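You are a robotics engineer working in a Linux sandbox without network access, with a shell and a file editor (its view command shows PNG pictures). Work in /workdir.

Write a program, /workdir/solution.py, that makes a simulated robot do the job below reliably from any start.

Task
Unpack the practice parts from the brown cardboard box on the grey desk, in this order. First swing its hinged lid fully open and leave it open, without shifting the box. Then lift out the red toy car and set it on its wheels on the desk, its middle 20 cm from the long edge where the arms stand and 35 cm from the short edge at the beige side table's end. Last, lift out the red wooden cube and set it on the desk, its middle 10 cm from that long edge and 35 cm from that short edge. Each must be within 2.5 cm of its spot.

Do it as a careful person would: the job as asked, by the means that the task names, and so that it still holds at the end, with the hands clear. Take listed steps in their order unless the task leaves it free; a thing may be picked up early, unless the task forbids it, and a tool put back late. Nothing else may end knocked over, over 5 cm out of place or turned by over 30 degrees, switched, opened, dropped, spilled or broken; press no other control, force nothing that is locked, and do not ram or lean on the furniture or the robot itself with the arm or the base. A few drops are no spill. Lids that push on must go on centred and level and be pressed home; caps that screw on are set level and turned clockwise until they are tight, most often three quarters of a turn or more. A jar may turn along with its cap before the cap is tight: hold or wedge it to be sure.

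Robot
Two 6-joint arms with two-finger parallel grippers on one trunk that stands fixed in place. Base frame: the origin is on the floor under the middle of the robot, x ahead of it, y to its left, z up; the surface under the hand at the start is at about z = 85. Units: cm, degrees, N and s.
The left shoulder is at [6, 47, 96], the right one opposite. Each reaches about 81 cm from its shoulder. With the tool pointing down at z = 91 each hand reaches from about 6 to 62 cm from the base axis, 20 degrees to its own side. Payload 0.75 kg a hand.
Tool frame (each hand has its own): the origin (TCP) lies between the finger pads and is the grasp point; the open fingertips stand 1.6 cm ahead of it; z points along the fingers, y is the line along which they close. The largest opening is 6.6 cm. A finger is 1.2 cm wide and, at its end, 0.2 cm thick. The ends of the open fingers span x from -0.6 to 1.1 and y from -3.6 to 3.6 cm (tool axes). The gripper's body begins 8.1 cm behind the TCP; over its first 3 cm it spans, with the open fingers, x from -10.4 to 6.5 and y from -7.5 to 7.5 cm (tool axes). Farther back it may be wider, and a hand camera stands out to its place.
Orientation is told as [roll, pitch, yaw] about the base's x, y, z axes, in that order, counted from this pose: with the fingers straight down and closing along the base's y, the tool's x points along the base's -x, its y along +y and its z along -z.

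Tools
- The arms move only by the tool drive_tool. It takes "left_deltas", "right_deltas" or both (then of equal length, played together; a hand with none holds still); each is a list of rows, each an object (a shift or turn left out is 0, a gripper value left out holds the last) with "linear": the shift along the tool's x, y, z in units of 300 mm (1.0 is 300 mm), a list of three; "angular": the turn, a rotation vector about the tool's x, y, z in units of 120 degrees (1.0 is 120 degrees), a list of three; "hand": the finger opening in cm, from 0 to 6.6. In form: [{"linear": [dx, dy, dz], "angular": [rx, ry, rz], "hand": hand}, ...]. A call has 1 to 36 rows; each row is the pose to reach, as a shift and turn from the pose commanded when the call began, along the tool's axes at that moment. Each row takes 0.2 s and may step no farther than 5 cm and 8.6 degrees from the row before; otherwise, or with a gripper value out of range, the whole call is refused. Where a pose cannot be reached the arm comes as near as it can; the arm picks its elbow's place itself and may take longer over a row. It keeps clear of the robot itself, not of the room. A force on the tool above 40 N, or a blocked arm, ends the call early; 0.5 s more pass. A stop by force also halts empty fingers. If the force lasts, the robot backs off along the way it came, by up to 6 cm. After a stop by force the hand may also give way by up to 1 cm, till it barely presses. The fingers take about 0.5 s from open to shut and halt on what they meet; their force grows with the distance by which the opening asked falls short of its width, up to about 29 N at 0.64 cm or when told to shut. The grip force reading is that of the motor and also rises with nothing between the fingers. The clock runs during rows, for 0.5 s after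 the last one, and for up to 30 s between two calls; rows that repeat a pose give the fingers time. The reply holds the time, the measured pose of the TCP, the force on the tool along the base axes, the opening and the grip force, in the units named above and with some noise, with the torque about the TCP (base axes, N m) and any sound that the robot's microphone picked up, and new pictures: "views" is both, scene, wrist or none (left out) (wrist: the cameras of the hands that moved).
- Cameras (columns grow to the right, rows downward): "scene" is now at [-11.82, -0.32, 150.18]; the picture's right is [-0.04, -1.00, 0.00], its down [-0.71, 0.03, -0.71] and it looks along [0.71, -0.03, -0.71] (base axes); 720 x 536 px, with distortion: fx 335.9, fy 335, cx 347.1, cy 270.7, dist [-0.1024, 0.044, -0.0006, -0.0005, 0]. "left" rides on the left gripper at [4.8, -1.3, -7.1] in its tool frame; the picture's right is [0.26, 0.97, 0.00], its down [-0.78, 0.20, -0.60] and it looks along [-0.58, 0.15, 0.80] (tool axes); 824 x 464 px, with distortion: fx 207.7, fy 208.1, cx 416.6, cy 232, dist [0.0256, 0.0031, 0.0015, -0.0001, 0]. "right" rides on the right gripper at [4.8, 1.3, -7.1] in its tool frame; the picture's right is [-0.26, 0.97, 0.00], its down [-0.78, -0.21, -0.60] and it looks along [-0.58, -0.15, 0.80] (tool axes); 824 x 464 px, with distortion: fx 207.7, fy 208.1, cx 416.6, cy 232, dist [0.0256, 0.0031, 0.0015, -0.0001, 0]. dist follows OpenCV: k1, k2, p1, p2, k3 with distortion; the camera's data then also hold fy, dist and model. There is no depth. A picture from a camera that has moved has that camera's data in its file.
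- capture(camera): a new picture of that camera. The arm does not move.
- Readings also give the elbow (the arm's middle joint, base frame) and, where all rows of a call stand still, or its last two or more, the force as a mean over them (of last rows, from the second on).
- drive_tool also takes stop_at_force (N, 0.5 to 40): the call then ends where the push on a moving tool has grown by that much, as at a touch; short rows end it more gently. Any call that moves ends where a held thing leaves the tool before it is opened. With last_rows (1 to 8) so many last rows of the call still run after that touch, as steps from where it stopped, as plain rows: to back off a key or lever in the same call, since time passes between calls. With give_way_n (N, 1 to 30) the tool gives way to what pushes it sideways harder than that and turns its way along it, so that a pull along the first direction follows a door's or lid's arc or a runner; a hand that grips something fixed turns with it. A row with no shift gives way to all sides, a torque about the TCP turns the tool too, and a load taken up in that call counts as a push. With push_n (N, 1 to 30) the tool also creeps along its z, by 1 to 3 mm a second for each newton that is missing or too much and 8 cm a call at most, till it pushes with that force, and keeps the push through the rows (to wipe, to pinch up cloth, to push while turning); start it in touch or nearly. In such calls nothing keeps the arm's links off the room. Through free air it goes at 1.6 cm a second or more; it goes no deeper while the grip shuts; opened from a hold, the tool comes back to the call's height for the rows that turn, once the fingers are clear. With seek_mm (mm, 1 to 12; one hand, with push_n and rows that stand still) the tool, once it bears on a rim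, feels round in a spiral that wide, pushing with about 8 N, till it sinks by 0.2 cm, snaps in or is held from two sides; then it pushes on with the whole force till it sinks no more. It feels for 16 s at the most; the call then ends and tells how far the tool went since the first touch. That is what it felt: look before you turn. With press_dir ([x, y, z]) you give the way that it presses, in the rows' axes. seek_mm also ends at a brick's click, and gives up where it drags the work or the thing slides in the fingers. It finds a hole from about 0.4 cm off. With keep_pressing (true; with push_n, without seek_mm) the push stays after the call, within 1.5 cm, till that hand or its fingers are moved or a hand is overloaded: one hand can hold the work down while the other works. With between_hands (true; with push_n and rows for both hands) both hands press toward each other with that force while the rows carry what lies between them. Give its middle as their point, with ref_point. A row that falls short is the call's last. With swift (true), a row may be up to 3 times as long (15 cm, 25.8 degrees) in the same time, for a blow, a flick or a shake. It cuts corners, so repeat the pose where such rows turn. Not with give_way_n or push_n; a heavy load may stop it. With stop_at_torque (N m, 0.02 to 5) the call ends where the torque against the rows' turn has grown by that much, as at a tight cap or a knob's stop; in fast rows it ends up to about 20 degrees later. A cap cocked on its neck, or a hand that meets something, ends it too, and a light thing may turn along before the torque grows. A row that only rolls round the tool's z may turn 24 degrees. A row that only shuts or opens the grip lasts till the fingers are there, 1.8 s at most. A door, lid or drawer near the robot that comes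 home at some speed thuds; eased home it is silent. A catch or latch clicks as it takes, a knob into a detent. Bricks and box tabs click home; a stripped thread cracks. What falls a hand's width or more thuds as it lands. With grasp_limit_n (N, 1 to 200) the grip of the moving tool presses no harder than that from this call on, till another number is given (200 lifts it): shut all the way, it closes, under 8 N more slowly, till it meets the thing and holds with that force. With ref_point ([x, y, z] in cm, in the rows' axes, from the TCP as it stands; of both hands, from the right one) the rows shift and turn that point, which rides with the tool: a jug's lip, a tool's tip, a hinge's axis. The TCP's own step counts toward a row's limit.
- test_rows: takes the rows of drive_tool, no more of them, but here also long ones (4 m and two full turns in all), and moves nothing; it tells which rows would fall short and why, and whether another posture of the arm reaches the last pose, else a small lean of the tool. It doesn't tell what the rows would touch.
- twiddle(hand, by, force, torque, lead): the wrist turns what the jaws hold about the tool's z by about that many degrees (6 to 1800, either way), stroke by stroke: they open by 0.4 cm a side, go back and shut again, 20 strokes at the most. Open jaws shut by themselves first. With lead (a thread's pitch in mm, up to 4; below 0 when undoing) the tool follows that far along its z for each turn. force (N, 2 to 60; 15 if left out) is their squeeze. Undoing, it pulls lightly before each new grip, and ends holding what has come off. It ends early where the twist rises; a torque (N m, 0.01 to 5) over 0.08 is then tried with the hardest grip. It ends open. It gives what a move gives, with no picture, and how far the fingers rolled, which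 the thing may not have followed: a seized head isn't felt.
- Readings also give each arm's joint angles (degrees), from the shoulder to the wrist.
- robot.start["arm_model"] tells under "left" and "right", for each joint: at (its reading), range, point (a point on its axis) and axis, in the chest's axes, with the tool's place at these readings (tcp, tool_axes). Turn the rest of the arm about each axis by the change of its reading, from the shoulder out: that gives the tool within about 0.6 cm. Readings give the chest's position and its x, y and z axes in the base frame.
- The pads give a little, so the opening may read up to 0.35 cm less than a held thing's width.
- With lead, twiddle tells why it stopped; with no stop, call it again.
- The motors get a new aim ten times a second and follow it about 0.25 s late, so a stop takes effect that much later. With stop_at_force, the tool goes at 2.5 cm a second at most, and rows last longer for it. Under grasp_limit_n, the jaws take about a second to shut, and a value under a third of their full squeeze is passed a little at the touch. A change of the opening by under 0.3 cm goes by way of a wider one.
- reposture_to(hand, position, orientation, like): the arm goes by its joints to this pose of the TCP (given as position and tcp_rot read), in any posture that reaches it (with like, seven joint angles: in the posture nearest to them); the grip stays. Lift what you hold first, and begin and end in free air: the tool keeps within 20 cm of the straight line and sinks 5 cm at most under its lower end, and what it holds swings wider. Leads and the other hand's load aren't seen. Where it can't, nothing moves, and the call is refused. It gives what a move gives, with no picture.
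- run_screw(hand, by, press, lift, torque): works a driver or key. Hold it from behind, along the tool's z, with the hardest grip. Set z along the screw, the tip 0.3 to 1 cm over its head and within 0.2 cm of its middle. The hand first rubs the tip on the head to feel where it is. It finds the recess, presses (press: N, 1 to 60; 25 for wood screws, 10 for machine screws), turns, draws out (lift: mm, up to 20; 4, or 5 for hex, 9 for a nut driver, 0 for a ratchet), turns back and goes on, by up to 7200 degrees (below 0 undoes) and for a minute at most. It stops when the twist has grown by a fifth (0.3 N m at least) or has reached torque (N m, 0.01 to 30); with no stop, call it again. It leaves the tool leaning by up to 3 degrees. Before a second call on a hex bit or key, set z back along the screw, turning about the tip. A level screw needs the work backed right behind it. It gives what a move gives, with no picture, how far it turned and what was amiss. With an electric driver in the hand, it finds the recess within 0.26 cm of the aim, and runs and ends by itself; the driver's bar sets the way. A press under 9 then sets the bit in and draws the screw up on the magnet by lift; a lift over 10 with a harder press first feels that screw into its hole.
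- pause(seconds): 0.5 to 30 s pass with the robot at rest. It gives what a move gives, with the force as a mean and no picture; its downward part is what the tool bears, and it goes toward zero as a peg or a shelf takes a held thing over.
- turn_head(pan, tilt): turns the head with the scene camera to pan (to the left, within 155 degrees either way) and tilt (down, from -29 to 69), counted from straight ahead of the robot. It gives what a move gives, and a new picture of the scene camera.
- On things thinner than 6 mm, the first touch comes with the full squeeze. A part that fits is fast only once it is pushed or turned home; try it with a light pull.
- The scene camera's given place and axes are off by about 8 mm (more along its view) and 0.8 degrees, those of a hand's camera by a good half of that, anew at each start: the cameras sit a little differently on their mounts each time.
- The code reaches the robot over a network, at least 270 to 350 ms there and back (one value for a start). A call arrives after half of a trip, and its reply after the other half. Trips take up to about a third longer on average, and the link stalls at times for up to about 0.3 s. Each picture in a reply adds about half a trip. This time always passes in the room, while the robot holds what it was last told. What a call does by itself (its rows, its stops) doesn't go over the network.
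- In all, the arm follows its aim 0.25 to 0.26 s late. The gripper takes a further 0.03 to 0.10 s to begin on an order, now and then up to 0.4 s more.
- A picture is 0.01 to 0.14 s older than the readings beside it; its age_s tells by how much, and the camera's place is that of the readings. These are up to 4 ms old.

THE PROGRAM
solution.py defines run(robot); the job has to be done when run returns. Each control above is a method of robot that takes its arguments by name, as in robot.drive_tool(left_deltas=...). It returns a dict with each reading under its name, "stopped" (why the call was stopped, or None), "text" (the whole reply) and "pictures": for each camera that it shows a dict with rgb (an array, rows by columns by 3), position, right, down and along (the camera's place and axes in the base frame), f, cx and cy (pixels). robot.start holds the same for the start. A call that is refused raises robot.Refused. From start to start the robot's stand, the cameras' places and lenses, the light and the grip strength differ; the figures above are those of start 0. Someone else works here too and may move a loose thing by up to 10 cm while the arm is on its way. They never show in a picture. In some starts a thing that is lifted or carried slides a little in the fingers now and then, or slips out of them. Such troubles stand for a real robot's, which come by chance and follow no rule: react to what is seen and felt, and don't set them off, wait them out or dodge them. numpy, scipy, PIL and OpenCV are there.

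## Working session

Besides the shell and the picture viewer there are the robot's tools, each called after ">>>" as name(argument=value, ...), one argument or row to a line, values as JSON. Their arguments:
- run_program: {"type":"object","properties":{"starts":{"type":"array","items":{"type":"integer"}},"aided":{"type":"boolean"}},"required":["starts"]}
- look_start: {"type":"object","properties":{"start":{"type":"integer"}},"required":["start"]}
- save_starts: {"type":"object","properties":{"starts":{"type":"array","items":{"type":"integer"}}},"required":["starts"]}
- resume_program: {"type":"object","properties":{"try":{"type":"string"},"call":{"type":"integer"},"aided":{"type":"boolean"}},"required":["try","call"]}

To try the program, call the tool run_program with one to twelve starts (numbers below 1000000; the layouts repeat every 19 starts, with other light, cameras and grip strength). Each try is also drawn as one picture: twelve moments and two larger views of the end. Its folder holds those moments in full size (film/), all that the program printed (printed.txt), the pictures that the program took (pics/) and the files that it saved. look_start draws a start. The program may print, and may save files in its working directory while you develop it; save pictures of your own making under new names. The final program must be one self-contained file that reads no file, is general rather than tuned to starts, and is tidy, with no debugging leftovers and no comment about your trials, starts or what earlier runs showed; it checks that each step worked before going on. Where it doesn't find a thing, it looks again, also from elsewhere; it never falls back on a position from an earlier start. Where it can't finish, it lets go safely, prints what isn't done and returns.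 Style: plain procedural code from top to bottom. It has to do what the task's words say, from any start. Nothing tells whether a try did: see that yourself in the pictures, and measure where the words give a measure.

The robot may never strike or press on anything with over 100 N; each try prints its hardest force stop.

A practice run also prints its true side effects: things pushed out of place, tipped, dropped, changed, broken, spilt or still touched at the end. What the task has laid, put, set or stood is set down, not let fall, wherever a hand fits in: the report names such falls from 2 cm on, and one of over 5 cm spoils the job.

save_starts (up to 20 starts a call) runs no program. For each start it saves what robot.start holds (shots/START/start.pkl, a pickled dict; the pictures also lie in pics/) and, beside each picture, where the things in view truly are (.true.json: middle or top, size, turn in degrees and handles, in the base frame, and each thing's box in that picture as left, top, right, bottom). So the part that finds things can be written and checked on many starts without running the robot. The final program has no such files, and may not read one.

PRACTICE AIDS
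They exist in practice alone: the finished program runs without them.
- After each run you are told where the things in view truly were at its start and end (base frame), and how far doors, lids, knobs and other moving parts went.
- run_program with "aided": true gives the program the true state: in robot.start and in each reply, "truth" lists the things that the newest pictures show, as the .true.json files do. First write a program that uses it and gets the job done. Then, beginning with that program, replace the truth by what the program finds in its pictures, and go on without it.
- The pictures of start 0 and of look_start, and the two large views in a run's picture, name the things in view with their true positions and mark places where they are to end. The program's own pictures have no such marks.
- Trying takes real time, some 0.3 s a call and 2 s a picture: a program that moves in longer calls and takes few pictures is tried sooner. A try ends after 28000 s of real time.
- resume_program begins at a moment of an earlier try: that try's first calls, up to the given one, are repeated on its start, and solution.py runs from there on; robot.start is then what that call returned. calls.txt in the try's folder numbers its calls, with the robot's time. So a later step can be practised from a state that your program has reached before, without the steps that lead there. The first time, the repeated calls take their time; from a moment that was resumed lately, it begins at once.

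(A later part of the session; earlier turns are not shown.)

```bash
cd /workdir; ls; ls src dev runs; wc -l src/*; cat src/1_head.py src/4_move.py
```

```text
dev
pics
runs
shots
solution.py
src
start0
dev:
1_head_v1.py
1_head_v2.py
5_lid_v1.py
5_lid_v2.py
build.sh
carry.py
debug.py
dr.sh
ev.py
fingerfit.py
fingerfit2.py
ident.py
ident2.py
lg.sh
lib0.py
lidlog.py
ll.sh
mont.py
ortho.py
resume.sh
scen.sh
scenA.py
scenB.py
scenB.sh
scenD.py
scenD2.py
scenL.py
shape.py
shifts.py
sol.py
solution_v1.py
solution_v1_dbg.py
src_v1b
t_bleed.py
t_box.py
t_box2.py
t_box3.py
t_car.py
t_col.py
t_desk.py
t_find.py
t_find2.py
t_fits.py
t_lid.py
t_mount.py
t_open.py
t_pick.py
t_plan.py
t_plan2.py
t_sc.py
t_shape.py
t_shape2.py
t_shape3.py
t_sum.py
t_things.py
truthpose.py

runs:
002_start0
003_start0
004_start0
005_start0
006_start0
007_start1
007_start2
007_start3
007_start4
007_start7
007_start8
008_start1
009_start2
009_start3
009_start4
009_start9
010_start0
011_start0
011_start1
011_start2
012_start2
012_start4
013_start2
013_start3
013_start4
014_start2
015_start10
015_start11
015_start19
016_start20
016_start21
016_start22
016_start23
016_start24
016_start25
016_start26
016_start27
016_start28
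016_start29
017_start20
017_start21
017_start22
017_start23
017_start24
017_start29
018_start30
018_start31
018_start32
018_start33
018_start34
018_start35
018_start36
018_start37
018_start38
018_start39
018_start40
018_start41
019_start20
019_start22
020_start19
020_start20
020_start21
020_start23
021_start19
021_start20
021_start21
021_start22
022_start0
022_start1
022_start11
022_start15
022_start16
022_start2
022_start3
022_start4
022_start6
022_start7
022_start9
023_start0
023_start10
023_start17
023_start4
023_start5
023_start8
023_start9
024_start17
025_start10
026_start17

src:
1_head.py
2_see.py
3_things.py
4_move.py
5_lid.py
6_plan.py
7_carry.py
8_run.py
  242 src/1_head.py
  277 src/2_see.py
  133 src/3_things.py
  193 src/4_move.py
  121 src/5_lid.py
  128 src/6_plan.py
  160 src/7_carry.py
   66 src/8_run.py
 1320 total
"""Open the cardboard box, then set its toy car and its cube on their spots on the desk.

Units are cm and degrees, in the base frame unless said otherwise.
A block is (middle, axes as columns, half sizes).
A box pose is [x, y, z of the desk, yaw, lid angle]; the box's own x points to its hinge.
A thing's pose is (middle, axes as columns); its own x is its length and its own z is up.
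"""
import functools
import itertools

import cv2
import numpy as np
from scipy.optimize import least_squares
from scipy.spatial.transform import Rotation

HANDS = ("left", "right")
UP = np.array([0.0, 0.0, 1.0])
TOOL_DOWN = np.diag([-1.0, 1.0, -1.0])
SIGNS = np.array(list(itertools.product((-1.0, 1.0), repeat=3)))
DESK_Z = 85.0
PARK = {"left": np.array([28.0, 40.0, 108.0]), "right": np.array([28.0, -38.0, 108.0])}
HEAD_POSES = ((-8, 52), (-22, 46), (10, 56), (-8, 38))
LOOKOUTS = (("left", -1, 4, 18), ("right", -3, -24, 20), ("left", -6, 20, 20))

# The arms: shoulder to wrist when stretched and at most in use, and wrist to TCP.
ARM_LENGTH, MOST_SPAN, HAND_LENGTH = 60.6, 58.8, 20.0
MOST_ROLL = 162.0

# The job: each spot is given from the desk's near long edge and from its right short edge.
STEPS = ("lid", "car", "cube")
SPOTS = {"car": (20.0, 35.0), "cube": (10.0, 35.0)}
TOLERANCE = 2.5
CLOSE_ENOUGH = 1.4
ATTEMPTS = 8

# The box: outer sizes, and the lid with the flap that hangs in front of the front wall.
BOX_DEPTH, BOX_LENGTH, BOX_HEIGHT = 10.4, 29.6, 4.5
CARD, BOX_FLOOR = 0.3, 0.4
HINGE = np.array([5.2, 0.0, 4.65])
LID_DEPTH, FLAP_DROP, LID_OPEN = 10.8, 3.65, 150.0

# How far a box pose may be off when its lid's angle is known, or its level, or all but that angle.
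LID_KNOWN = (2, 2, 1.5, 3, 0.01)
LEVEL_KNOWN = (2, 2, 0.3, 3, 6)
PLACE_KNOWN = (0.6, 1, 0.4, 1, 8)

# The things: their half sizes, and the middles and half sizes of their red and their dark parts.
HALF = {"car": np.array([4.35, 1.45, 1.38]), "cube": np.array([2.0, 2.0, 2.0])}
RED = {"car": [([-1.68, 0, -0.27], [2.68, 1.42, 0.56]), ([2.6, 0, -0.52], [1.6, 1.42, 0.31]),
               ([1.8, 0, -0.3], [0.9, 1.42, 0.5]), ([-0.7, 0, 1.3], [1.2, 1.23, 0.06])],
       "cube": [([0, 0, 0], [1.95, 1.95, 1.95])]}
DARK = {"car": [([-0.6, 0, 0.55], [1.9, 1.27, 0.2]), ([-0.65, 0, 1.0], [1.45, 1.23, 0.22])]
        + [([x, y, -0.68], [0.6, 0.2, 0.7]) for x in (-2.65, 2.65) for y in (-1.62, 1.62)],
        "cube": []}
# How a car may lie after a fall: on either side, on its roof, or with one end up on a wall.
TOPPLED, PROPPED = ([113, 0, 0], [-113, 0, 0], [180, 0, 0]), ([0, 35, 0], [0, -35, 0])
RED_BLEED = 0.6
WIDE, NARROW = (2.0, 1.2, 0.8, 0.6), (0.9, 0.6, 0.5)
WAYS = np.array([[np.cos(a), np.sin(a)] for a in np.radians(np.arange(0, 360, 15))])
GRID = (np.mgrid[:40, :40].reshape(2, -1).T + 0.5) / 40

# The gripper, in tool axes; a finger's y counts outward from its pad.
OPEN = 6.6
FINGER_OUTLINE = np.array([[1.16, 0.93, -0.09], [0.85, 0.04, 1.65],
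                           [-0.15, 0.01, 1.56], [-1.27, 0.32, -1.59]])
FINGER_SECTIONS = np.array([  # z, least x, greatest x, inner y, outer y
    [-7.2, -2.6, 2.3, 0.7, 2.6], [-5.0, -2.9, 2.7, 0.6, 2.6], [-3.0, -1.9, 2.2, 0.4, 2.35],
    [-1.5, -1.3, 1.45, 0.3, 1.75], [1.6, -0.2, 0.9, 0.0, 0.2]])
HAND_BODY = [  # middle and half sizes of the rail, the camera, the bracket and the wrist
    ([-0.3, 0, -8.6], [2.7, 7.5, 1.2]), ([5.4, 0, -7.9], [1.0, 2.2, 1.0]),
    ([-6.6, 0, -12.0], [3.8, 2.4, 2.2]), ([0, 0, -15.0], [3.5, 3.5, 5.0])]
PAD = np.array([0.3, 0.0, 0.7])
FINGERTIPS = np.array([0.35, 0.0, 1.6]) + SIGNS * [0.6, 0.2, 0.0]

# Grasps, first for open and then for tight places: how far the fingertips go below the thing's
# middle, the hand's roll, its shift along the thing, and the gap at either finger.
EVEN_GAPS, UNEVEN_GAPS = ((0.6, 0.6), (0.85, 0.85), (1.25, 1.25)), ((0.1, 0.7), (0.7, 0.1))
GRASPS = {"car": (([0.93], [0], [0], EVEN_GAPS),
                  ([0.93], [0, -13, 13, -26, 26], [0, -1, 1], UNEVEN_GAPS)),
          "cube": (([1.1, 0.5], [0], [0], EVEN_GAPS),
                   ([0.5, -0.1, -0.6], [0], [0, -0.6, 0.6], UNEVEN_GAPS))}
LIFT = 7.0

# The tilts at which a thing may be let go, each with its cost: upright, about to fall on its
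# wheels, about to fall on its side.
SET_TILTS = ((0, 0.0), (38, 4.0), (126, 7.0))

# The hook: the left hand with one finger above the other, and that lower finger's tip.
HOOK_LEVEL = np.array([[0.0, 0.0, 1.0], [1.0, 0.0, 0.0], [0.0, 1.0, 0.0]])
HOOK_TIP = np.array([0.35, -3.3, 1.68])
HOOK_PATH = np.array([  # lid angle; the tip's place out from the hinge and under the lid; pitch
    [0, 10.4, 4.1, 37], [1, 10.23, 3.9, 37], [3.5, 10.08, 3.87, 37], [8.5, 9.94, 3.86, 37],
    [14, 9.87, 3.75, 37], [19.5, 9.8, 3.63, 37], [25, 9.69, 3.47, 37], [32, 9.53, 3.42, 37],
    [45, 9.0, 3.3, 37], [60, 8.5, 2.5, 37], [75, 8.5, 1.5, 37], [90, 8.5, 0.5, 37],
    [105, 8.5, 0.3, 40], [135, 8.5, 0.3, 50], [143, 8.5, 0.3, 55]])
FLAP_CLEAR = 32


class Setback(Exception):
    """An attempt went wrong; the hand backs off and the step begins again with a new look."""


class GiveUp(Exception):
    """A step cannot be done."""


# ---------------------------------------------------------------- geometry

def unit(v):
    return v / np.maximum(np.linalg.norm(v, axis=-1, keepdims=True), 1e-9)


def turn(vector):
    return Rotation.from_rotvec(np.array(vector, float), degrees=True).as_matrix()


def turn_vector(matrix):
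    return Rotation.from_matrix(matrix).as_rotvec(degrees=True)


def heading(v):
    return np.degrees(np.arctan2(v[1], v[0]))


def wrap(angle):
    return (angle + 180.0) % 360.0 - 180.0


def box_point(box, point):
    return box[:3] + turn(UP * box[3]) @ point


def in_box_axes(box, point):
    return (point - box[:3]) @ turn(UP * box[3])


def is_in_box(box, point):
    return np.all(np.abs(in_box_axes(box, point)[:2]) < [BOX_DEPTH / 2, BOX_LENGTH / 2])


def floor_under(box, point):
    return box[2] + BOX_FLOOR * is_in_box(box, point)


def lid_point(angle, out, under):
    """A point in the box's axes, so far out from the hinge and so far under the lid."""
    return HINGE + turn([0, angle, 0]) @ [-out, 0, -under]


def box_blocks(box):
    """The floor, the four walls, the lid and its flap."""
    d, l, h, c = BOX_DEPTH / 2, BOX_LENGTH / 2, BOX_HEIGHT / 2, CARD / 2
    level, swung = np.eye(3), turn([0, box[4], 0])
    parts = [([0, 0, BOX_FLOOR / 2], level, [d - c, l - c, BOX_FLOOR / 2])]
    for side in (-1, 1):
        parts.append(([side * (d - c), 0, h], level, [c, l, h]))
        parts.append(([0, side * (l - c), h], level, [d, c, h]))
    parts.append((lid_point(box[4], LID_DEPTH / 2, 0), swung, [LID_DEPTH / 2, l, c]))
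    parts.append((lid_point(box[4], LID_DEPTH - c, FLAP_DROP / 2), swung, [c, l, FLAP_DROP / 2]))
    frame = turn(UP * box[3])
    return [(box[:3] + frame @ at, frame @ axes, np.array(half)) for at, axes, half in parts]


def solid_box(box):
    return box[:3], turn(UP * box[3]), np.array([BOX_DEPTH / 2, BOX_LENGTH / 2, BOX_HEIGHT])


def thick_walls(box):
    """The walls as seen from inside, so thick that no finger is ever planned beyond one."""
    _, frame, half = solid_box(box)
    return [(box_point(box, side * way * (half - CARD + 2)), frame,
             np.where(way, 2, half + [4, 4, 0])) for way in np.eye(3)[:2] for side in (-1, 1)]


def edge_samples(blocks, step):
    """Points along all edges of the blocks, and the edges' directions there."""
    points, directions = [], []
    for middle, axes, half in blocks:
        for k in range(3):
            count = max(1, round(2 * half[k] / step))
            along = ((np.arange(count) + 0.5) / count * 2 - 1) * half[k]
            local = np.repeat(SIGNS[SIGNS[:, k] > 0] * half, count, axis=0)
            local[:, k] = np.tile(along, 4)
            points.append(middle + local @ axes.T)
            directions.append(np.tile(axes[:, k], (len(local), 1)))
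    return np.vstack(points), np.vstack(directions)


def frame_points(parts, step):
    """The corners of upright blocks, each a middle and half sizes, and points on their edges."""
    blocks = [(np.array(middle), np.eye(3), np.array(half)) for middle, half in parts]
    return np.vstack([edge_samples(blocks, step)[0]]
                     + [middle + SIGNS * half for middle, _, half in blocks])


def rest_height(name, axes):
    """How high a thing's middle is when it rests on something, turned as it is."""
    return max(np.abs(axes[2]) @ half - axes[2] @ at for at, half in RED[name] + DARK[name])


def tilt_of(axes):
    return np.degrees(np.arccos(np.clip(axes[2, 2], -1, 1)))


def hit_depth(origin, rays, blocks):
    """How far along each ray the first block is met; infinite where none is."""
    depth = np.full(len(rays), np.inf)
    for middle, axes, half in blocks:
        start, way = (origin - middle) @ axes, rays @ axes + 1e-12
        a, b = (-half - start) / way, (half - start) / way
        near, far = np.minimum(a, b).max(1).clip(0), np.maximum(a, b).min(1)
        depth = np.where(near < far, np.minimum(depth, near), depth)
    return depth


def rays_hit(origin, rays, blocks, length=np.inf):
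    return hit_depth(origin, rays, blocks) < length


def distance_to(points, blocks):
    """The least distance from any of the points to any of the blocks; below 0 inside one."""
    least = np.inf
    for middle, axes, half in blocks:
        over = np.abs((points - middle) @ axes) - half
        gap = np.linalg.norm(np.maximum(over, 0), axis=1) + np.minimum(over.max(1), 0)
        least = min(least, gap.min())
    return least


def finger_blocks(opening, margin=0.0):
    """Both fingers as stacks of thin slices, in tool axes."""
    blocks = []
    for z in np.arange(1.4, -7.2, -0.4):
        x0, x1, y0, y1 = (np.interp(z, FINGER_SECTIONS[:, 0], column)
                          for column in FINGER_SECTIONS.T[1:])
        half = np.array([(x1 - x0) / 2, (y1 - y0) / 2, 0.2]) + margin
        for side in (-1, 1):
            middle = np.array([(x0 + x1) / 2, side * (opening + y0 + y1) / 2, z])
            blocks.append((middle, np.eye(3), half))
    return blocks


# ---------------------------------------------------------------- moving the arms

def arm_at(job, hand, tcp, pointing):
    """The span from shoulder to wrist, the wrist's bend, and the axis that it bends about."""
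    to_wrist = tcp - HAND_LENGTH * pointing - job["shoulder"][hand]
    span = np.linalg.norm(to_wrist)
    droop = np.arccos(min(span / ARM_LENGTH, 1.0))
    under = unit(np.cross(np.cross(UP, to_wrist), to_wrist))
    forearm = np.cos(droop) * to_wrist / span + np.sin(droop) * under
    return span, np.degrees(np.arccos(forearm @ pointing)), unit(np.cross(forearm, pointing))


def roll_at(job, hand, tcp, tool):
    axis = arm_at(job, hand, tcp, tool[:, 2])[2]
    return np.degrees(np.arctan2(-axis @ tool[:, 0], axis @ tool[:, 1]))


def tool_with_roll(job, hand, tcp, pointing, roll):
    closing = turn(-pointing * roll) @ arm_at(job, hand, tcp, pointing)[2]
    return np.column_stack([np.cross(closing, pointing), closing, pointing])


def strain(job, hand, tcp, tool):
    """0 for an easy pose, growing toward the arm's limits, infinite beyond them."""
    span, bend, _ = arm_at(job, hand, tcp, tool[:, 2])
    roll = abs(roll_at(job, hand, tcp, tool))
    if not (20 < span < MOST_SPAN and 20 < bend < 115 and roll < MOST_ROLL):
        return np.inf
    return (max(0.0, span - 54) / 3.5) ** 2 + max(0.0, roll - 135) / 30 + max(0.0, 35 - bend) / 15


def within_reach(job, hand, tcp, tool):
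    """The pose, drawn toward the shoulder if the arm would have to stretch for it."""
    to_wrist = tcp - HAND_LENGTH * tool[:, 2] - job["shoulder"][hand]
    return tcp - unit(to_wrist) * max(0.0, np.linalg.norm(to_wrist) - MOST_SPAN + 2), tool


def path_between(job, hand, start, end, pace):
    """Poses, a row apart, along a straight line on which the wrist keeps within its roll."""
    rolls = [roll_at(job, hand, *pose) for pose in (start, end)]
    poses, effort = [start], [0.0]
    for s in np.linspace(0, 1, 121)[1:]:
        tcp = (1 - s) * start[0] + s * end[0]
        pointing = unit((1 - s) * start[1][:, 2] + s * end[1][:, 2])
        tool = tool_with_roll(job, hand, tcp, pointing, (1 - s) * rolls[0] + s * rolls[1])
        swing = np.linalg.norm(turn_vector(poses[-1][1].T @ tool))
        effort.append(effort[-1] + max(np.linalg.norm(tcp - poses[-1][0]) / pace, swing / 6))
        poses.append((tcp, tool))
    marks = np.linspace(0, effort[-1], int(effort[-1]) + 2)[1:-1]
    return [poses[k] for k in np.searchsorted(effort, marks)] + [end]


def drive(job, hand, rows, **options):
    try:
        job["now"] = job["robot"].drive_tool(**{hand + "_deltas": rows}, **options)
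    except job["robot"].Refused as refusal:
        raise Setback(f"a move of the {hand} arm was refused: {refusal}") from None
    if job["now"]["stopped"]:
        raise Setback(f"the {hand} arm was stopped: {job['now']['stopped']}")


def move(job, hand, poses, pace=2.5, opening=None, look=False):
    """Move through the poses, counting from the measured one so that the arm's lag is made up."""
    path = [tool_pose(job["now"], hand)]
    for pose in poses:
        path += path_between(job, hand, path[-1], pose, pace)
    if look:
        path.append(path[-1])
    for first in range(1, len(path), 26):
        tcp, tool = path[first - 1]
        rows = [{"linear": ((at - tcp) @ tool / 30).tolist(),
                 "angular": (turn_vector(tool.T @ axes) / 120).tolist()}
                for at, axes in path[first:first + 26]]
        if opening is not None:
            rows[0]["hand"] = float(opening)
        drive(job, hand, rows, **({"views": "wrist"} if look and first + 26 >= len(path) else {}))
        if np.linalg.norm(tool_pose(job["now"], hand)[0] - path[:first + 26][-1][0]) > 5:
            raise Setback(f"the {hand} arm fell short of its aim")


def nudge(job, hand, shift, pace=1.0):
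    """Shift the hand's aim without turning it."""
    tcp, tool = tool_pose(job["now"], hand)
    move(job, hand, [(tcp + shift, tool)], pace)


def set_fingers(job, hand, opening):
    drive(job, hand, [{"linear": [0, 0, 0], "hand": float(opening)}] * 3)
    return job["now"][hand + "_gripper_width"]


def park(job, hand):
    """Draw the hand back along its fingers, up, and out of the head's view of the work."""
    tcp, tool = tool_pose(job["now"], hand)
    poses = []
    if tcp[2] < DESK_Z + 18:
        back = tcp + 7 * unit(UP - tool[:, 2]) if tool[2, 2] < -0.7 else tcp - 6 * tool[:, 2]
        high = back + UP * max(0.0, DESK_Z + 17 - back[2]) - 3 * tool[:, 2]
        poses = [(back, tool), within_reach(job, hand, high, tool)]
    if poses or np.linalg.norm(tcp - PARK[hand]) > 3:
        rest = tool_with_roll(job, hand, PARK[hand], -UP, 0)
        move(job, hand, poses + [(PARK[hand], rest)], pace=3.0)


# ---------------------------------------------------------------- looking

def view_of(job, camera):
    return make_view(job["now"], camera, job["mount"].get(camera), job["tint"][camera])


def head_view(job):
    drive(job, "right", [{"linear": [0, 0, 0]}], views="scene")
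    return view_of(job, "scene")


def hand_look(job, hand, guess, twist, spread):
    """The hand's view, set right by the box in it; that box, the twist and the matched share.

    The twist is the turn by which the hand truly differs from its reading.
    """
    view = view_of(job, hand)
    box, twist, share = max((fit_box(view, guess, spread, twist, 3, reaches)
                             for reaches in ((40, 20, 10), (14, 8))), key=lambda fit: fit[2])
    if share > 0.5:
        view["place"] = view["pivot"] + turn(twist) @ (view["place"] - view["pivot"])
        view["axes"] = turn(twist) @ view["axes"]
        view["fingers"] = [(view["pivot"] + turn(twist) @ (middle - view["pivot"]),
                            turn(twist) @ axes, half) for middle, axes, half in view["fingers"]]
    return view, box, twist, share


def calibrate(job):
    """Each camera's colour cast, and each hand camera's mount."""
    job["tint"] = {camera: find_tint(make_view(job["now"], camera))
                   for camera in ("scene",) + HANDS}
    fits = {hand: find_mount(make_view(job["now"], hand)) for hand in HANDS}
    for hand, side in zip(HANDS, (1, -1)):
        for x, y in ((34, 42), (36, 22)):
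            if fits[hand][1] < 0.85:
                move(job, hand, [(np.array([x, side * y, DESK_Z + 16]), TOOL_DOWN)],
                     opening=OPEN, look=True)
                fits[hand] = max(fits[hand], find_mount(make_view(job["now"], hand)),
                                 key=lambda fit: fit[1])
    job["mount"] = {hand: fit[0] for hand, fit in fits.items()}


def find_box_and_spots(job):
    """Turn the head till it sees the shut box and the desk's corner, and leave it there."""
    for number, (pan, tilt) in enumerate(HEAD_POSES * 2):
        if number == len(HEAD_POSES):
            for hand in HANDS:
                park(job, hand)
        job["now"] = job["robot"].turn_head(pan=pan, tilt=tilt)
        view = view_of(job, "scene")
        job["box"] = spot_box(view)
        job["spots"] = None if job["box"] is None else find_spots(view, job["box"])
        if job["spots"]:
            return
    raise GiveUp("the box and the desk's corner were not found")


def track_box(job, view):
    """Find the box anew in the head's picture, shut, open or half open."""
    box, spread = job["box"], [3, 3, 0.01, 5, 8]
    if box[4] > 90:
        fit = fit_box(view, np.r_[box[:4], LID_OPEN], spread[:4] + [0.01], reaches=(8, 5))
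        if fit[2] > 0.7:
            job["box"] = fit[0]
            return
    shut = spot_box(view, box[2])
    if shut is not None:
        job["box"] = shut
        return
    brown = np.float32(view["brown"]) - 0.5

    def overlap(pose):
        mask = np.zeros(brown.shape, np.uint8)
        for middle, axes, half in box_blocks(pose):
            corners = to_pixels(view, to_camera(view, middle + (SIGNS * half) @ axes.T))
            cv2.fillConvexPoly(mask, cv2.convexHull(np.int32(corners.round())), 1)
        return cv2.sumElems(brown * mask)[0]

    shifts, fits = np.arange(-12, 13, 2), []
    for lid in (0, 45, 90, LID_OPEN):
        guess = max((np.r_[box[:4] + [x, y, 0, 0], lid] for x in shifts for y in shifts),
                    key=overlap)
        fits.append(fit_box(view, guess, spread, reaches=(14, 8, 5)))
    box, _, share = max(fits, key=lambda fit: fit[2])
    if share < 0.45:
        raise Setback("the box is not to be made out")
    job["box"] = box
```

```bash
cd /workdir; cat src/6_plan.py src/7_carry.py src/8_run.py
```

```text
# ---------------------------------------------------------------- planning a pick and a place

@functools.cache
def hand_points(opening):
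    """Points on the fingers and points on the hand's body, in tool axes."""
    fingers = [middle + SIGNS * half for middle, _, half in finger_blocks(opening)]
    return np.vstack(fingers), frame_points(HAND_BODY, 1.2)


def way_out(tool):
    """The way in to a thing and out again: half as steep as the fingers lean, a cm up a unit."""
    way = UP - tool[:, 2]
    return way / way[2]


def straddle(name, pose, tool, shift, gaps, depth):
    """The TCP and the opening that have the fingers on either side of a thing, with these gaps."""
    middle, axes = pose
    corners = np.vstack([at + SIGNS * np.array(half) for at, half in RED[name]]) @ axes.T @ tool
    low, high = corners[:, 1].min() - gaps[0], corners[:, 1].max() + gaps[1]
    along = unit(np.cross(tool[:, 1], UP))
    down = np.cross(tool[:, 1], along)
    tcp = middle + shift * along + tool @ ([0, (low + high) / 2, 0] - PAD)
    tips = tcp + (FINGERTIPS + SIGNS[:, 1:2] * [0, (high - low) / 2, 0]) @ tool.T
    return tcp + down * (middle[2] - depth - tips[:, 2].min()) / down[2], round(high - low, 2)


def grasps_of(job, name, pose, hands, obstacles, tight, doubt):
    """The open or the tight grasps that are within reach and have room, the best first.

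    The obstacles are the blocks for the fingers and those for the hand's body. A car on its roof
    is gripped less deep, so that it touches the desk before the fingers do when it is turned.
    """
    axes, found = pose[1], []
    ways = [k for k in range(3) if abs(axes[2, k]) < 0.6 and 2 * HALF[name][k] < OPEN - 1.5]
    for k, side, lean, depth, roll, shift, gaps in itertools.product(
            ways, (-1, 1), range(-40, 41, 5), *GRASPS[name][tight]):
        along = unit(np.cross(side * axes[:, k], UP))
        closing = turn(along * roll) @ (side * axes[:, k])
        pointing = turn(closing * lean) @ np.cross(closing, along)
        tool = np.column_stack([np.cross(closing, pointing), closing, pointing])
        tcp, opening = straddle(name, pose, tool, shift, gaps, depth - 0.6 * (tilt_of(axes) > 150))
        strains = {hand: max(strain(job, hand, tcp + up * UP, tool) for up in (0, LIFT))
                   for hand in hands}
        if opening > OPEN or min(strains.values()) == np.inf:
            continue
        way = tcp + np.outer((0, 2, 4), way_out(tool))
        room = doubt + min(distance_to(np.vstack(way[:, None] + points @ tool.T), blocks)
                           for points, blocks in zip(hand_points(opening), obstacles))
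        if room < (-0.8 if tight else 0.1):
            continue
        cost = 2.5 * max(0, 1.2 - min(room, *gaps)) + 0.7 * max(0, 1.5 - room)
        cost += 6 * max(0, 0.4 - room) + max(0, 0.93 - depth) * (1 + 2 * (depth < 0))
        cost += 0.6 * (lean / 40) ** 2 + abs(roll) / 20 + abs(shift) / 3
        for hand in hands:
            swing = np.linalg.norm(turn_vector(tool_pose(job["now"], hand)[1].T @ tool))
            found.append({"cost": cost + strains[hand] + (0.001 if doubt else 0.008) * swing,
                          "hand": hand, "opening": opening, "width": 2 * HALF[name][k],
                          "grasp": (tcp, tool)})
    return sorted(found, key=lambda grasp: grasp["cost"])


def places_for(job, name, pose, grasp, spot, limit):
    """The ways, under this cost, to set a gripped thing upright on its spot or else toward that.

    Each is a cost, the hand's pose and the thing's pose. Short of the spot, the thing is left
    where the other hand can take it on; with a tilt, it tips over when it is let go.
    """
    hand, (tcp, tool), tilt = grasp["hand"], grasp["grasp"], tilt_of(pose[1])
    toward_arm = unit((job["shoulder"][hand] - spot) * [1, 1, 0])
    about = unit(np.cross(pose[1][:, 2], UP)) if tilt < 150 else pose[1][:, 0]
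    body, found = tcp - pose[0] + hand_points(OPEN)[1] @ tool.T, []
    for (rest, tilt_cost), short in itertools.product(SET_TILTS, (0, 4, 8, 12)):
        righting = turn(about * max(0.0, tilt - rest))
        height = rest_height(name, righting @ pose[1])
        least = grasp["cost"] + tilt_cost + (4 + short / 4 if short else 0)
        useless = tilt < 10 and (rest or short and short + 4 > np.linalg.norm((pose[0] - spot)[:2]))
        if useless or least >= limit or height + min(body @ righting[2]) < 0.6:
            continue
        for yaw in range(-180, 180, 15):
            middle, turned = spot + short * toward_arm + height * UP, turn(UP * yaw) @ righting
            at, axes = middle + turned @ (tcp - pose[0]), turned @ tool
            cost = least + max(strain(job, hand, at + up * way_out(axes), axes) for up in (0, LIFT))
            cost += abs(yaw) / 300 + 0.8 * abs((turned @ pose[1])[0, 0]) * (name == "car")
            found.append((cost, (at, axes), (middle, turned @ pose[1])))
    return sorted(found, key=lambda place: place[0])


def best_place(job, name, pose, grasp, spot, blocks, limit):
    """The best plan, under this cost, that goes on from this grasp and keeps clear of the blocks."""
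    best, (tcp, tool) = None, grasp["grasp"]
    for cost, place, (middle, axes) in places_for(job, name, pose, grasp, spot, limit):
        if cost >= limit:
            break
        release = min(grasp["width"] + (3.0 if abs(place[1][2, 1]) < 0.1 else 1.2), OPEN)
        shape = np.vstack(hand_points(release))
        room = distance_to(np.vstack([place[0] + shape @ place[1].T,
                                      middle + (SIGNS * HALF[name]) @ axes.T]), blocks)
        cost += max(0, 2.5 - room)
        if room < 0.8 or cost >= limit:
            continue
        path = path_between(job, grasp["hand"], (tcp + LIFT * UP, tool),
                            (place[0] + LIFT * way_out(place[1]), place[1]), 5)
        if distance_to(np.vstack([at + shape @ turned.T for at, turned in path]), blocks) > 0.8:
            best, limit = dict(grasp, cost=cost, place=place, release=release), cost
    return best


def plan_move(job, name, things, box, spot, hands, doubt):
    """The best grasp of a thing together with the hand's pose for setting it down.

    The doubt, in cm, is the benefit given to a pose that is only roughly known.
    """
    others = [(*pose, HALF[other]) for other, pose in things.items() if other != name]
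    others += box_blocks(box)[5:]
    pose, blocks, best = things[name], others + [solid_box(box)], {"cost": 100.0}
    obstacles = others + thick_walls(box) if is_in_box(box, pose[0]) else blocks, blocks
    for tight in (False, True):
        for grasp in grasps_of(job, name, pose, hands, obstacles, tight, doubt):
            if grasp["cost"] < best["cost"]:
                best = best_place(job, name, pose, grasp, spot, blocks, best["cost"]) or best
        if best["cost"] < 7:
            break
    if "place" not in best:
        raise Setback(f"no way was found to take hold of the {name}")
    return best


# ---------------------------------------------------------------- picking and placing

def carried_over(pose, old_box, new_box):
    """A pose as it stands to one box, put to the other."""
    return (box_point(new_box, in_box_axes(old_box, pose[0])),
            turn(UP * (new_box[3] - old_box[3])) @ pose[1])


def look_from_hand(job, hand, box, twist):
    """The hand's view with the box and the twist as it shows them, if it shows the box."""
    view, seen, seen_twist, share = hand_look(job, hand, box, twist, LID_KNOWN)
    return (view, seen, seen_twist) if share > 0.5 else (view, box, np.zeros(3))


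def survey(job, wanted):
    """The things' poses as the head sees them; the hands look for the wanted one if need be."""
    view = head_view(job)
    track_box(job, view)
    things = find_things(view, job["box"])
    for hand, *offset in LOOKOUTS:
        if wanted not in SPOTS or wanted in things or job["box"][4] < 90:
            break
        box = np.r_[job["box"][:2], DESK_Z, job["box"][3:]]
        tcp = box_point(box, offset)
        move(job, hand, [(tcp, tool_with_roll(job, hand, tcp, -UP, 0))], opening=OPEN, look=True)
        view, box, _ = look_from_hand(job, hand, box, np.zeros(3))
        for name, pose in find_things(view, box).items():
            things.setdefault(name, carried_over(pose, box, job["box"]))
        park(job, hand)
    return things


def look_at_thing(job, hand, name, things, box, twist):
    """The thing's pose, the box and the twist, from the hand's new picture."""
    view, box, twist = look_from_hand(job, hand, box, twist)
    (middle, axes), spread = things[name], 1.5
    if is_in_box(box, middle):
        middle, spread = np.r_[middle[:2], box[2] + BOX_FLOOR + rest_height(name, axes)], 0.15
    reds, labels = red_rays(view)
    others = [(*pose, HALF[other] + 0.5) for other, pose in things.items() if other != name]
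    own = rays_hit(view["place"], reds, [(middle, axes, HALF[name])])
    own |= ~rays_hit(view["place"], reds, others)
    fit = fit_thing(view, reds[own], labels[own], name, (middle, axes), spread,
                    box_blocks(box)[1:] + view["fingers"] + others, (1.2,) + NARROW)
    if not is_good(fit):
        raise Setback(f"the {name} is not where it was")
    return fit["pose"], box, twist


def size_up(job, name, seen):
    """Bring a hand over the thing, and plan the move from that hand's own picture."""
    box, twist = np.r_[job["box"][:2], DESK_Z, job["box"][3:]], np.zeros(3)
    things = {other: carried_over(pose, job["box"], box) for other, pose in seen.items()}
    spot = np.r_[job["spots"][name][:2], DESK_Z]
    plan = plan_move(job, name, things, box, spot, HANDS, doubt=0.6)
    hand = job["busy"] = plan["hand"]
    for _ in range(3):
        tcp, tool = plan["grasp"]
        move(job, hand, [(tcp + 10 * way_out(tool), tool)], opening=OPEN, look=True)
        view, box, twist = look_from_hand(job, hand, box, twist)
        things = {other: carried_over(pose, job["box"], box) for other, pose in seen.items()}
        near = {other: pose for other, pose in find_things(view, box).items()
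                if np.linalg.norm((pose[0] - things[name][0])[:2]) < (4 if other == name else 15)}
        if name not in near:
            raise Setback(f"the {name} is not where it was")
        things.update(near)
        things[name], box, twist = look_at_thing(job, hand, name, things, box, twist)
        middle, axes = things[name]
        desk = middle[2] - rest_height(name, axes) - BOX_FLOOR * is_in_box(box, middle)
        spot = np.r_[(job["spots"][name] + middle - seen[name][0])[:2], desk]
        plan = plan_move(job, name, things, box, spot, [hand], doubt=0.0)
        if np.linalg.norm(turn_vector(tool.T @ plan["grasp"][1])) < 25:
            break
    return plan, things, box, twist


def pick_up(job, name, plan, things, box, twist):
    """Go down round the thing, looking again on the way, and grip it."""
    hand, (tcp, tool) = plan["hand"], plan["grasp"]
    asked = turn(twist).T @ tool
    for up, pace in ((6.5, 2.0), (4.5, 1.0), (2.0, 0.8)):
        move(job, hand, [(tcp + up * way_out(tool), asked)], pace, plan["opening"], look=True)
        pose, box, twist = look_at_thing(job, hand, name, things, box, twist)
        shift, turned = pose[0] - things[name][0], pose[1] @ things[name][1].T
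        if np.linalg.norm(shift) > 2.0 or np.linalg.norm(turn_vector(turned)) > 15:
            raise Setback(f"the {name} has moved")
        tcp, things[name] = tcp + shift, pose
        if up > 6:
            tool = turned @ tool
            asked = turn(twist).T @ tool
    move(job, hand, [(tcp + 0.7 * way_out(tool), asked)], 0.6)
    move(job, hand, [(tcp, asked)], 0.4)
    if abs(set_fingers(job, hand, 0) - plan["width"] + 0.15) > 0.6:
        set_fingers(job, hand, plan["opening"])
        raise Setback(f"the fingers did not close squarely on the {name}")
    job["held"] = plan["width"]
    return tool_pose(job["now"], hand)[0] - tcp, twist


def is_holding(job, hand):
    return job["held"] is not None and job["now"][hand + "_gripper_width"] > job["held"] - 1.2


def let_go(job, hand, opening):
    """Open the fingers gently."""
    widths = np.arange(job["now"][hand + "_gripper_width"] + 0.35, opening - 0.3, 0.35)
    drive(job, hand, [{"linear": [0, 0, 0], "hand": float(width)}
                      for width in (*widths, opening, opening)])
    job["held"] = None


def lower_to_touch(job, hand, most):
    """Sink in short steps till the hand falls behind its aim and bears on something."""
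    step, behind, forces = 0.35, 0.0, [job["now"][hand + "_ft_force"][2]]
    for _ in range(int(most / step)):
        before = job["now"][hand + "_position"][2]
        nudge(job, hand, -step * UP)
        behind = max(0.0, behind + step - before + job["now"][hand + "_position"][2] - 0.04)
        forces.append(job["now"][hand + "_ft_force"][2])
        if behind > 0.8 or (behind > 0.3 and forces[-1] > np.median(forces[:3]) + 5):
            nudge(job, hand, behind * UP)
            return True
    return False


def carry_and_set(job, name, plan, off, twist):
    """Lift the gripped thing over the wall, take it to its place and set it down by touch."""
    hand, (goal, tool) = plan["hand"], plan["place"]
    start, gripped = tool_pose(job["now"], hand)
    goal, tool = goal + off, tool @ plan["grasp"][1].T @ turn(twist).T @ plan["grasp"][1]
    lift = LIFT if np.linalg.norm(goal - start) > 5 else 3.5
    legs = [((start + lift * UP, gripped), 1.0)] * 2
    legs += [((goal + lift * way_out(tool), tool), 2.0), ((goal + 3.0 * UP, tool), 1.0),
             ((goal + 1.7 * UP, tool), 0.5)]
    for pose, pace in legs:
        move(job, hand, [pose], pace)
        if not is_holding(job, hand):
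            raise Setback(f"the {name} slipped out of the fingers")
    if not lower_to_touch(job, hand, 5.0) or not is_holding(job, hand):
        raise Setback(f"the {name} did not come to rest in the fingers")
    let_go(job, hand, plan["release"])


def back_off(job):
    """Set down whatever the busy hand still holds, and park it."""
    hand = job["busy"]
    for _ in range(3):
        try:
            if is_holding(job, hand):
                try:
                    lower_to_touch(job, hand, 14.0)
                finally:
                    let_go(job, hand, job["held"] + 1.2)
            job["held"] = None
            park(job, hand)
            return
        except Setback as setback:
            print("Backing off:", setback)


# ---------------------------------------------------------------- the job

def move_thing(job, name, seen):
    """Pick a thing up and set it down; it counts as handled if it was set down upright."""
    plan, things, box, twist = size_up(job, name, seen)
    job["handled"].discard(name)
    off, twist = pick_up(job, name, plan, things, box, twist)
    carry_and_set(job, name, plan, off, twist)
    if tilt_of(things[name][1]) < 60:
        job["handled"].add(name)
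        job["moves"][name] += 1


def is_done(job, step, things):
    """Whether a hand has finished the step and the newest look agrees."""
    if step not in job["handled"]:
        return False
    if step == "lid":
        return job["box"][4] > LID_OPEN - 25
    if step not in things:
        return False
    middle, axes = things[step]
    miss = np.linalg.norm((middle - job["spots"][step])[:2])
    if job["moves"][step] < 3:
        return miss < CLOSE_ENOUGH and tilt_of(axes) < 30
    return miss < TOLERANCE - 0.5


def unpack(job):
    """Look, and take the first step that is not done, till a look finds all in order."""
    tries = dict.fromkeys(STEPS, 0)
    while tries[job["to do"][0]] <= ATTEMPTS:
        try:
            things = survey(job, job["to do"][0])
            job["to do"] = [step for step in STEPS if not is_done(job, step, things)]
            if not job["to do"]:
                return
            step = job["to do"][0]
            if tries[step] == ATTEMPTS:
                break
            if step == "lid":
                open_lid(job)
            elif step in things:
                move_thing(job, step, things)
        except Setback as setback:
            print("Once more:", setback)
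        tries[job["to do"][0]] += 1
        back_off(job)
    raise GiveUp(f"too many attempts with the {job['to do'][0]} failed")


def run(robot):
    chest, axes = np.array(robot.start["chest position"]), np.array(robot.start["chest axes"])
    job = {"robot": robot, "now": robot.start, "busy": "left", "held": None, "level": None,
           "to do": STEPS, "handled": set(), "moves": dict.fromkeys(STEPS, 0),
           "shoulder": {hand: chest + robot.start["arm_model"][hand]["point"][1] @ axes
                        for hand in HANDS}}
    try:
        calibrate(job)
        find_box_and_spots(job)
        park(job, "right")
        unpack(job)
        print("Done: the lid is open, and the car and the cube are on their spots.")
    except (GiveUp, Setback, robot.Refused) as trouble:
        back_off(job)
        print(f"Not done: {', '.join(job['to do'])} ({trouble}).")
```

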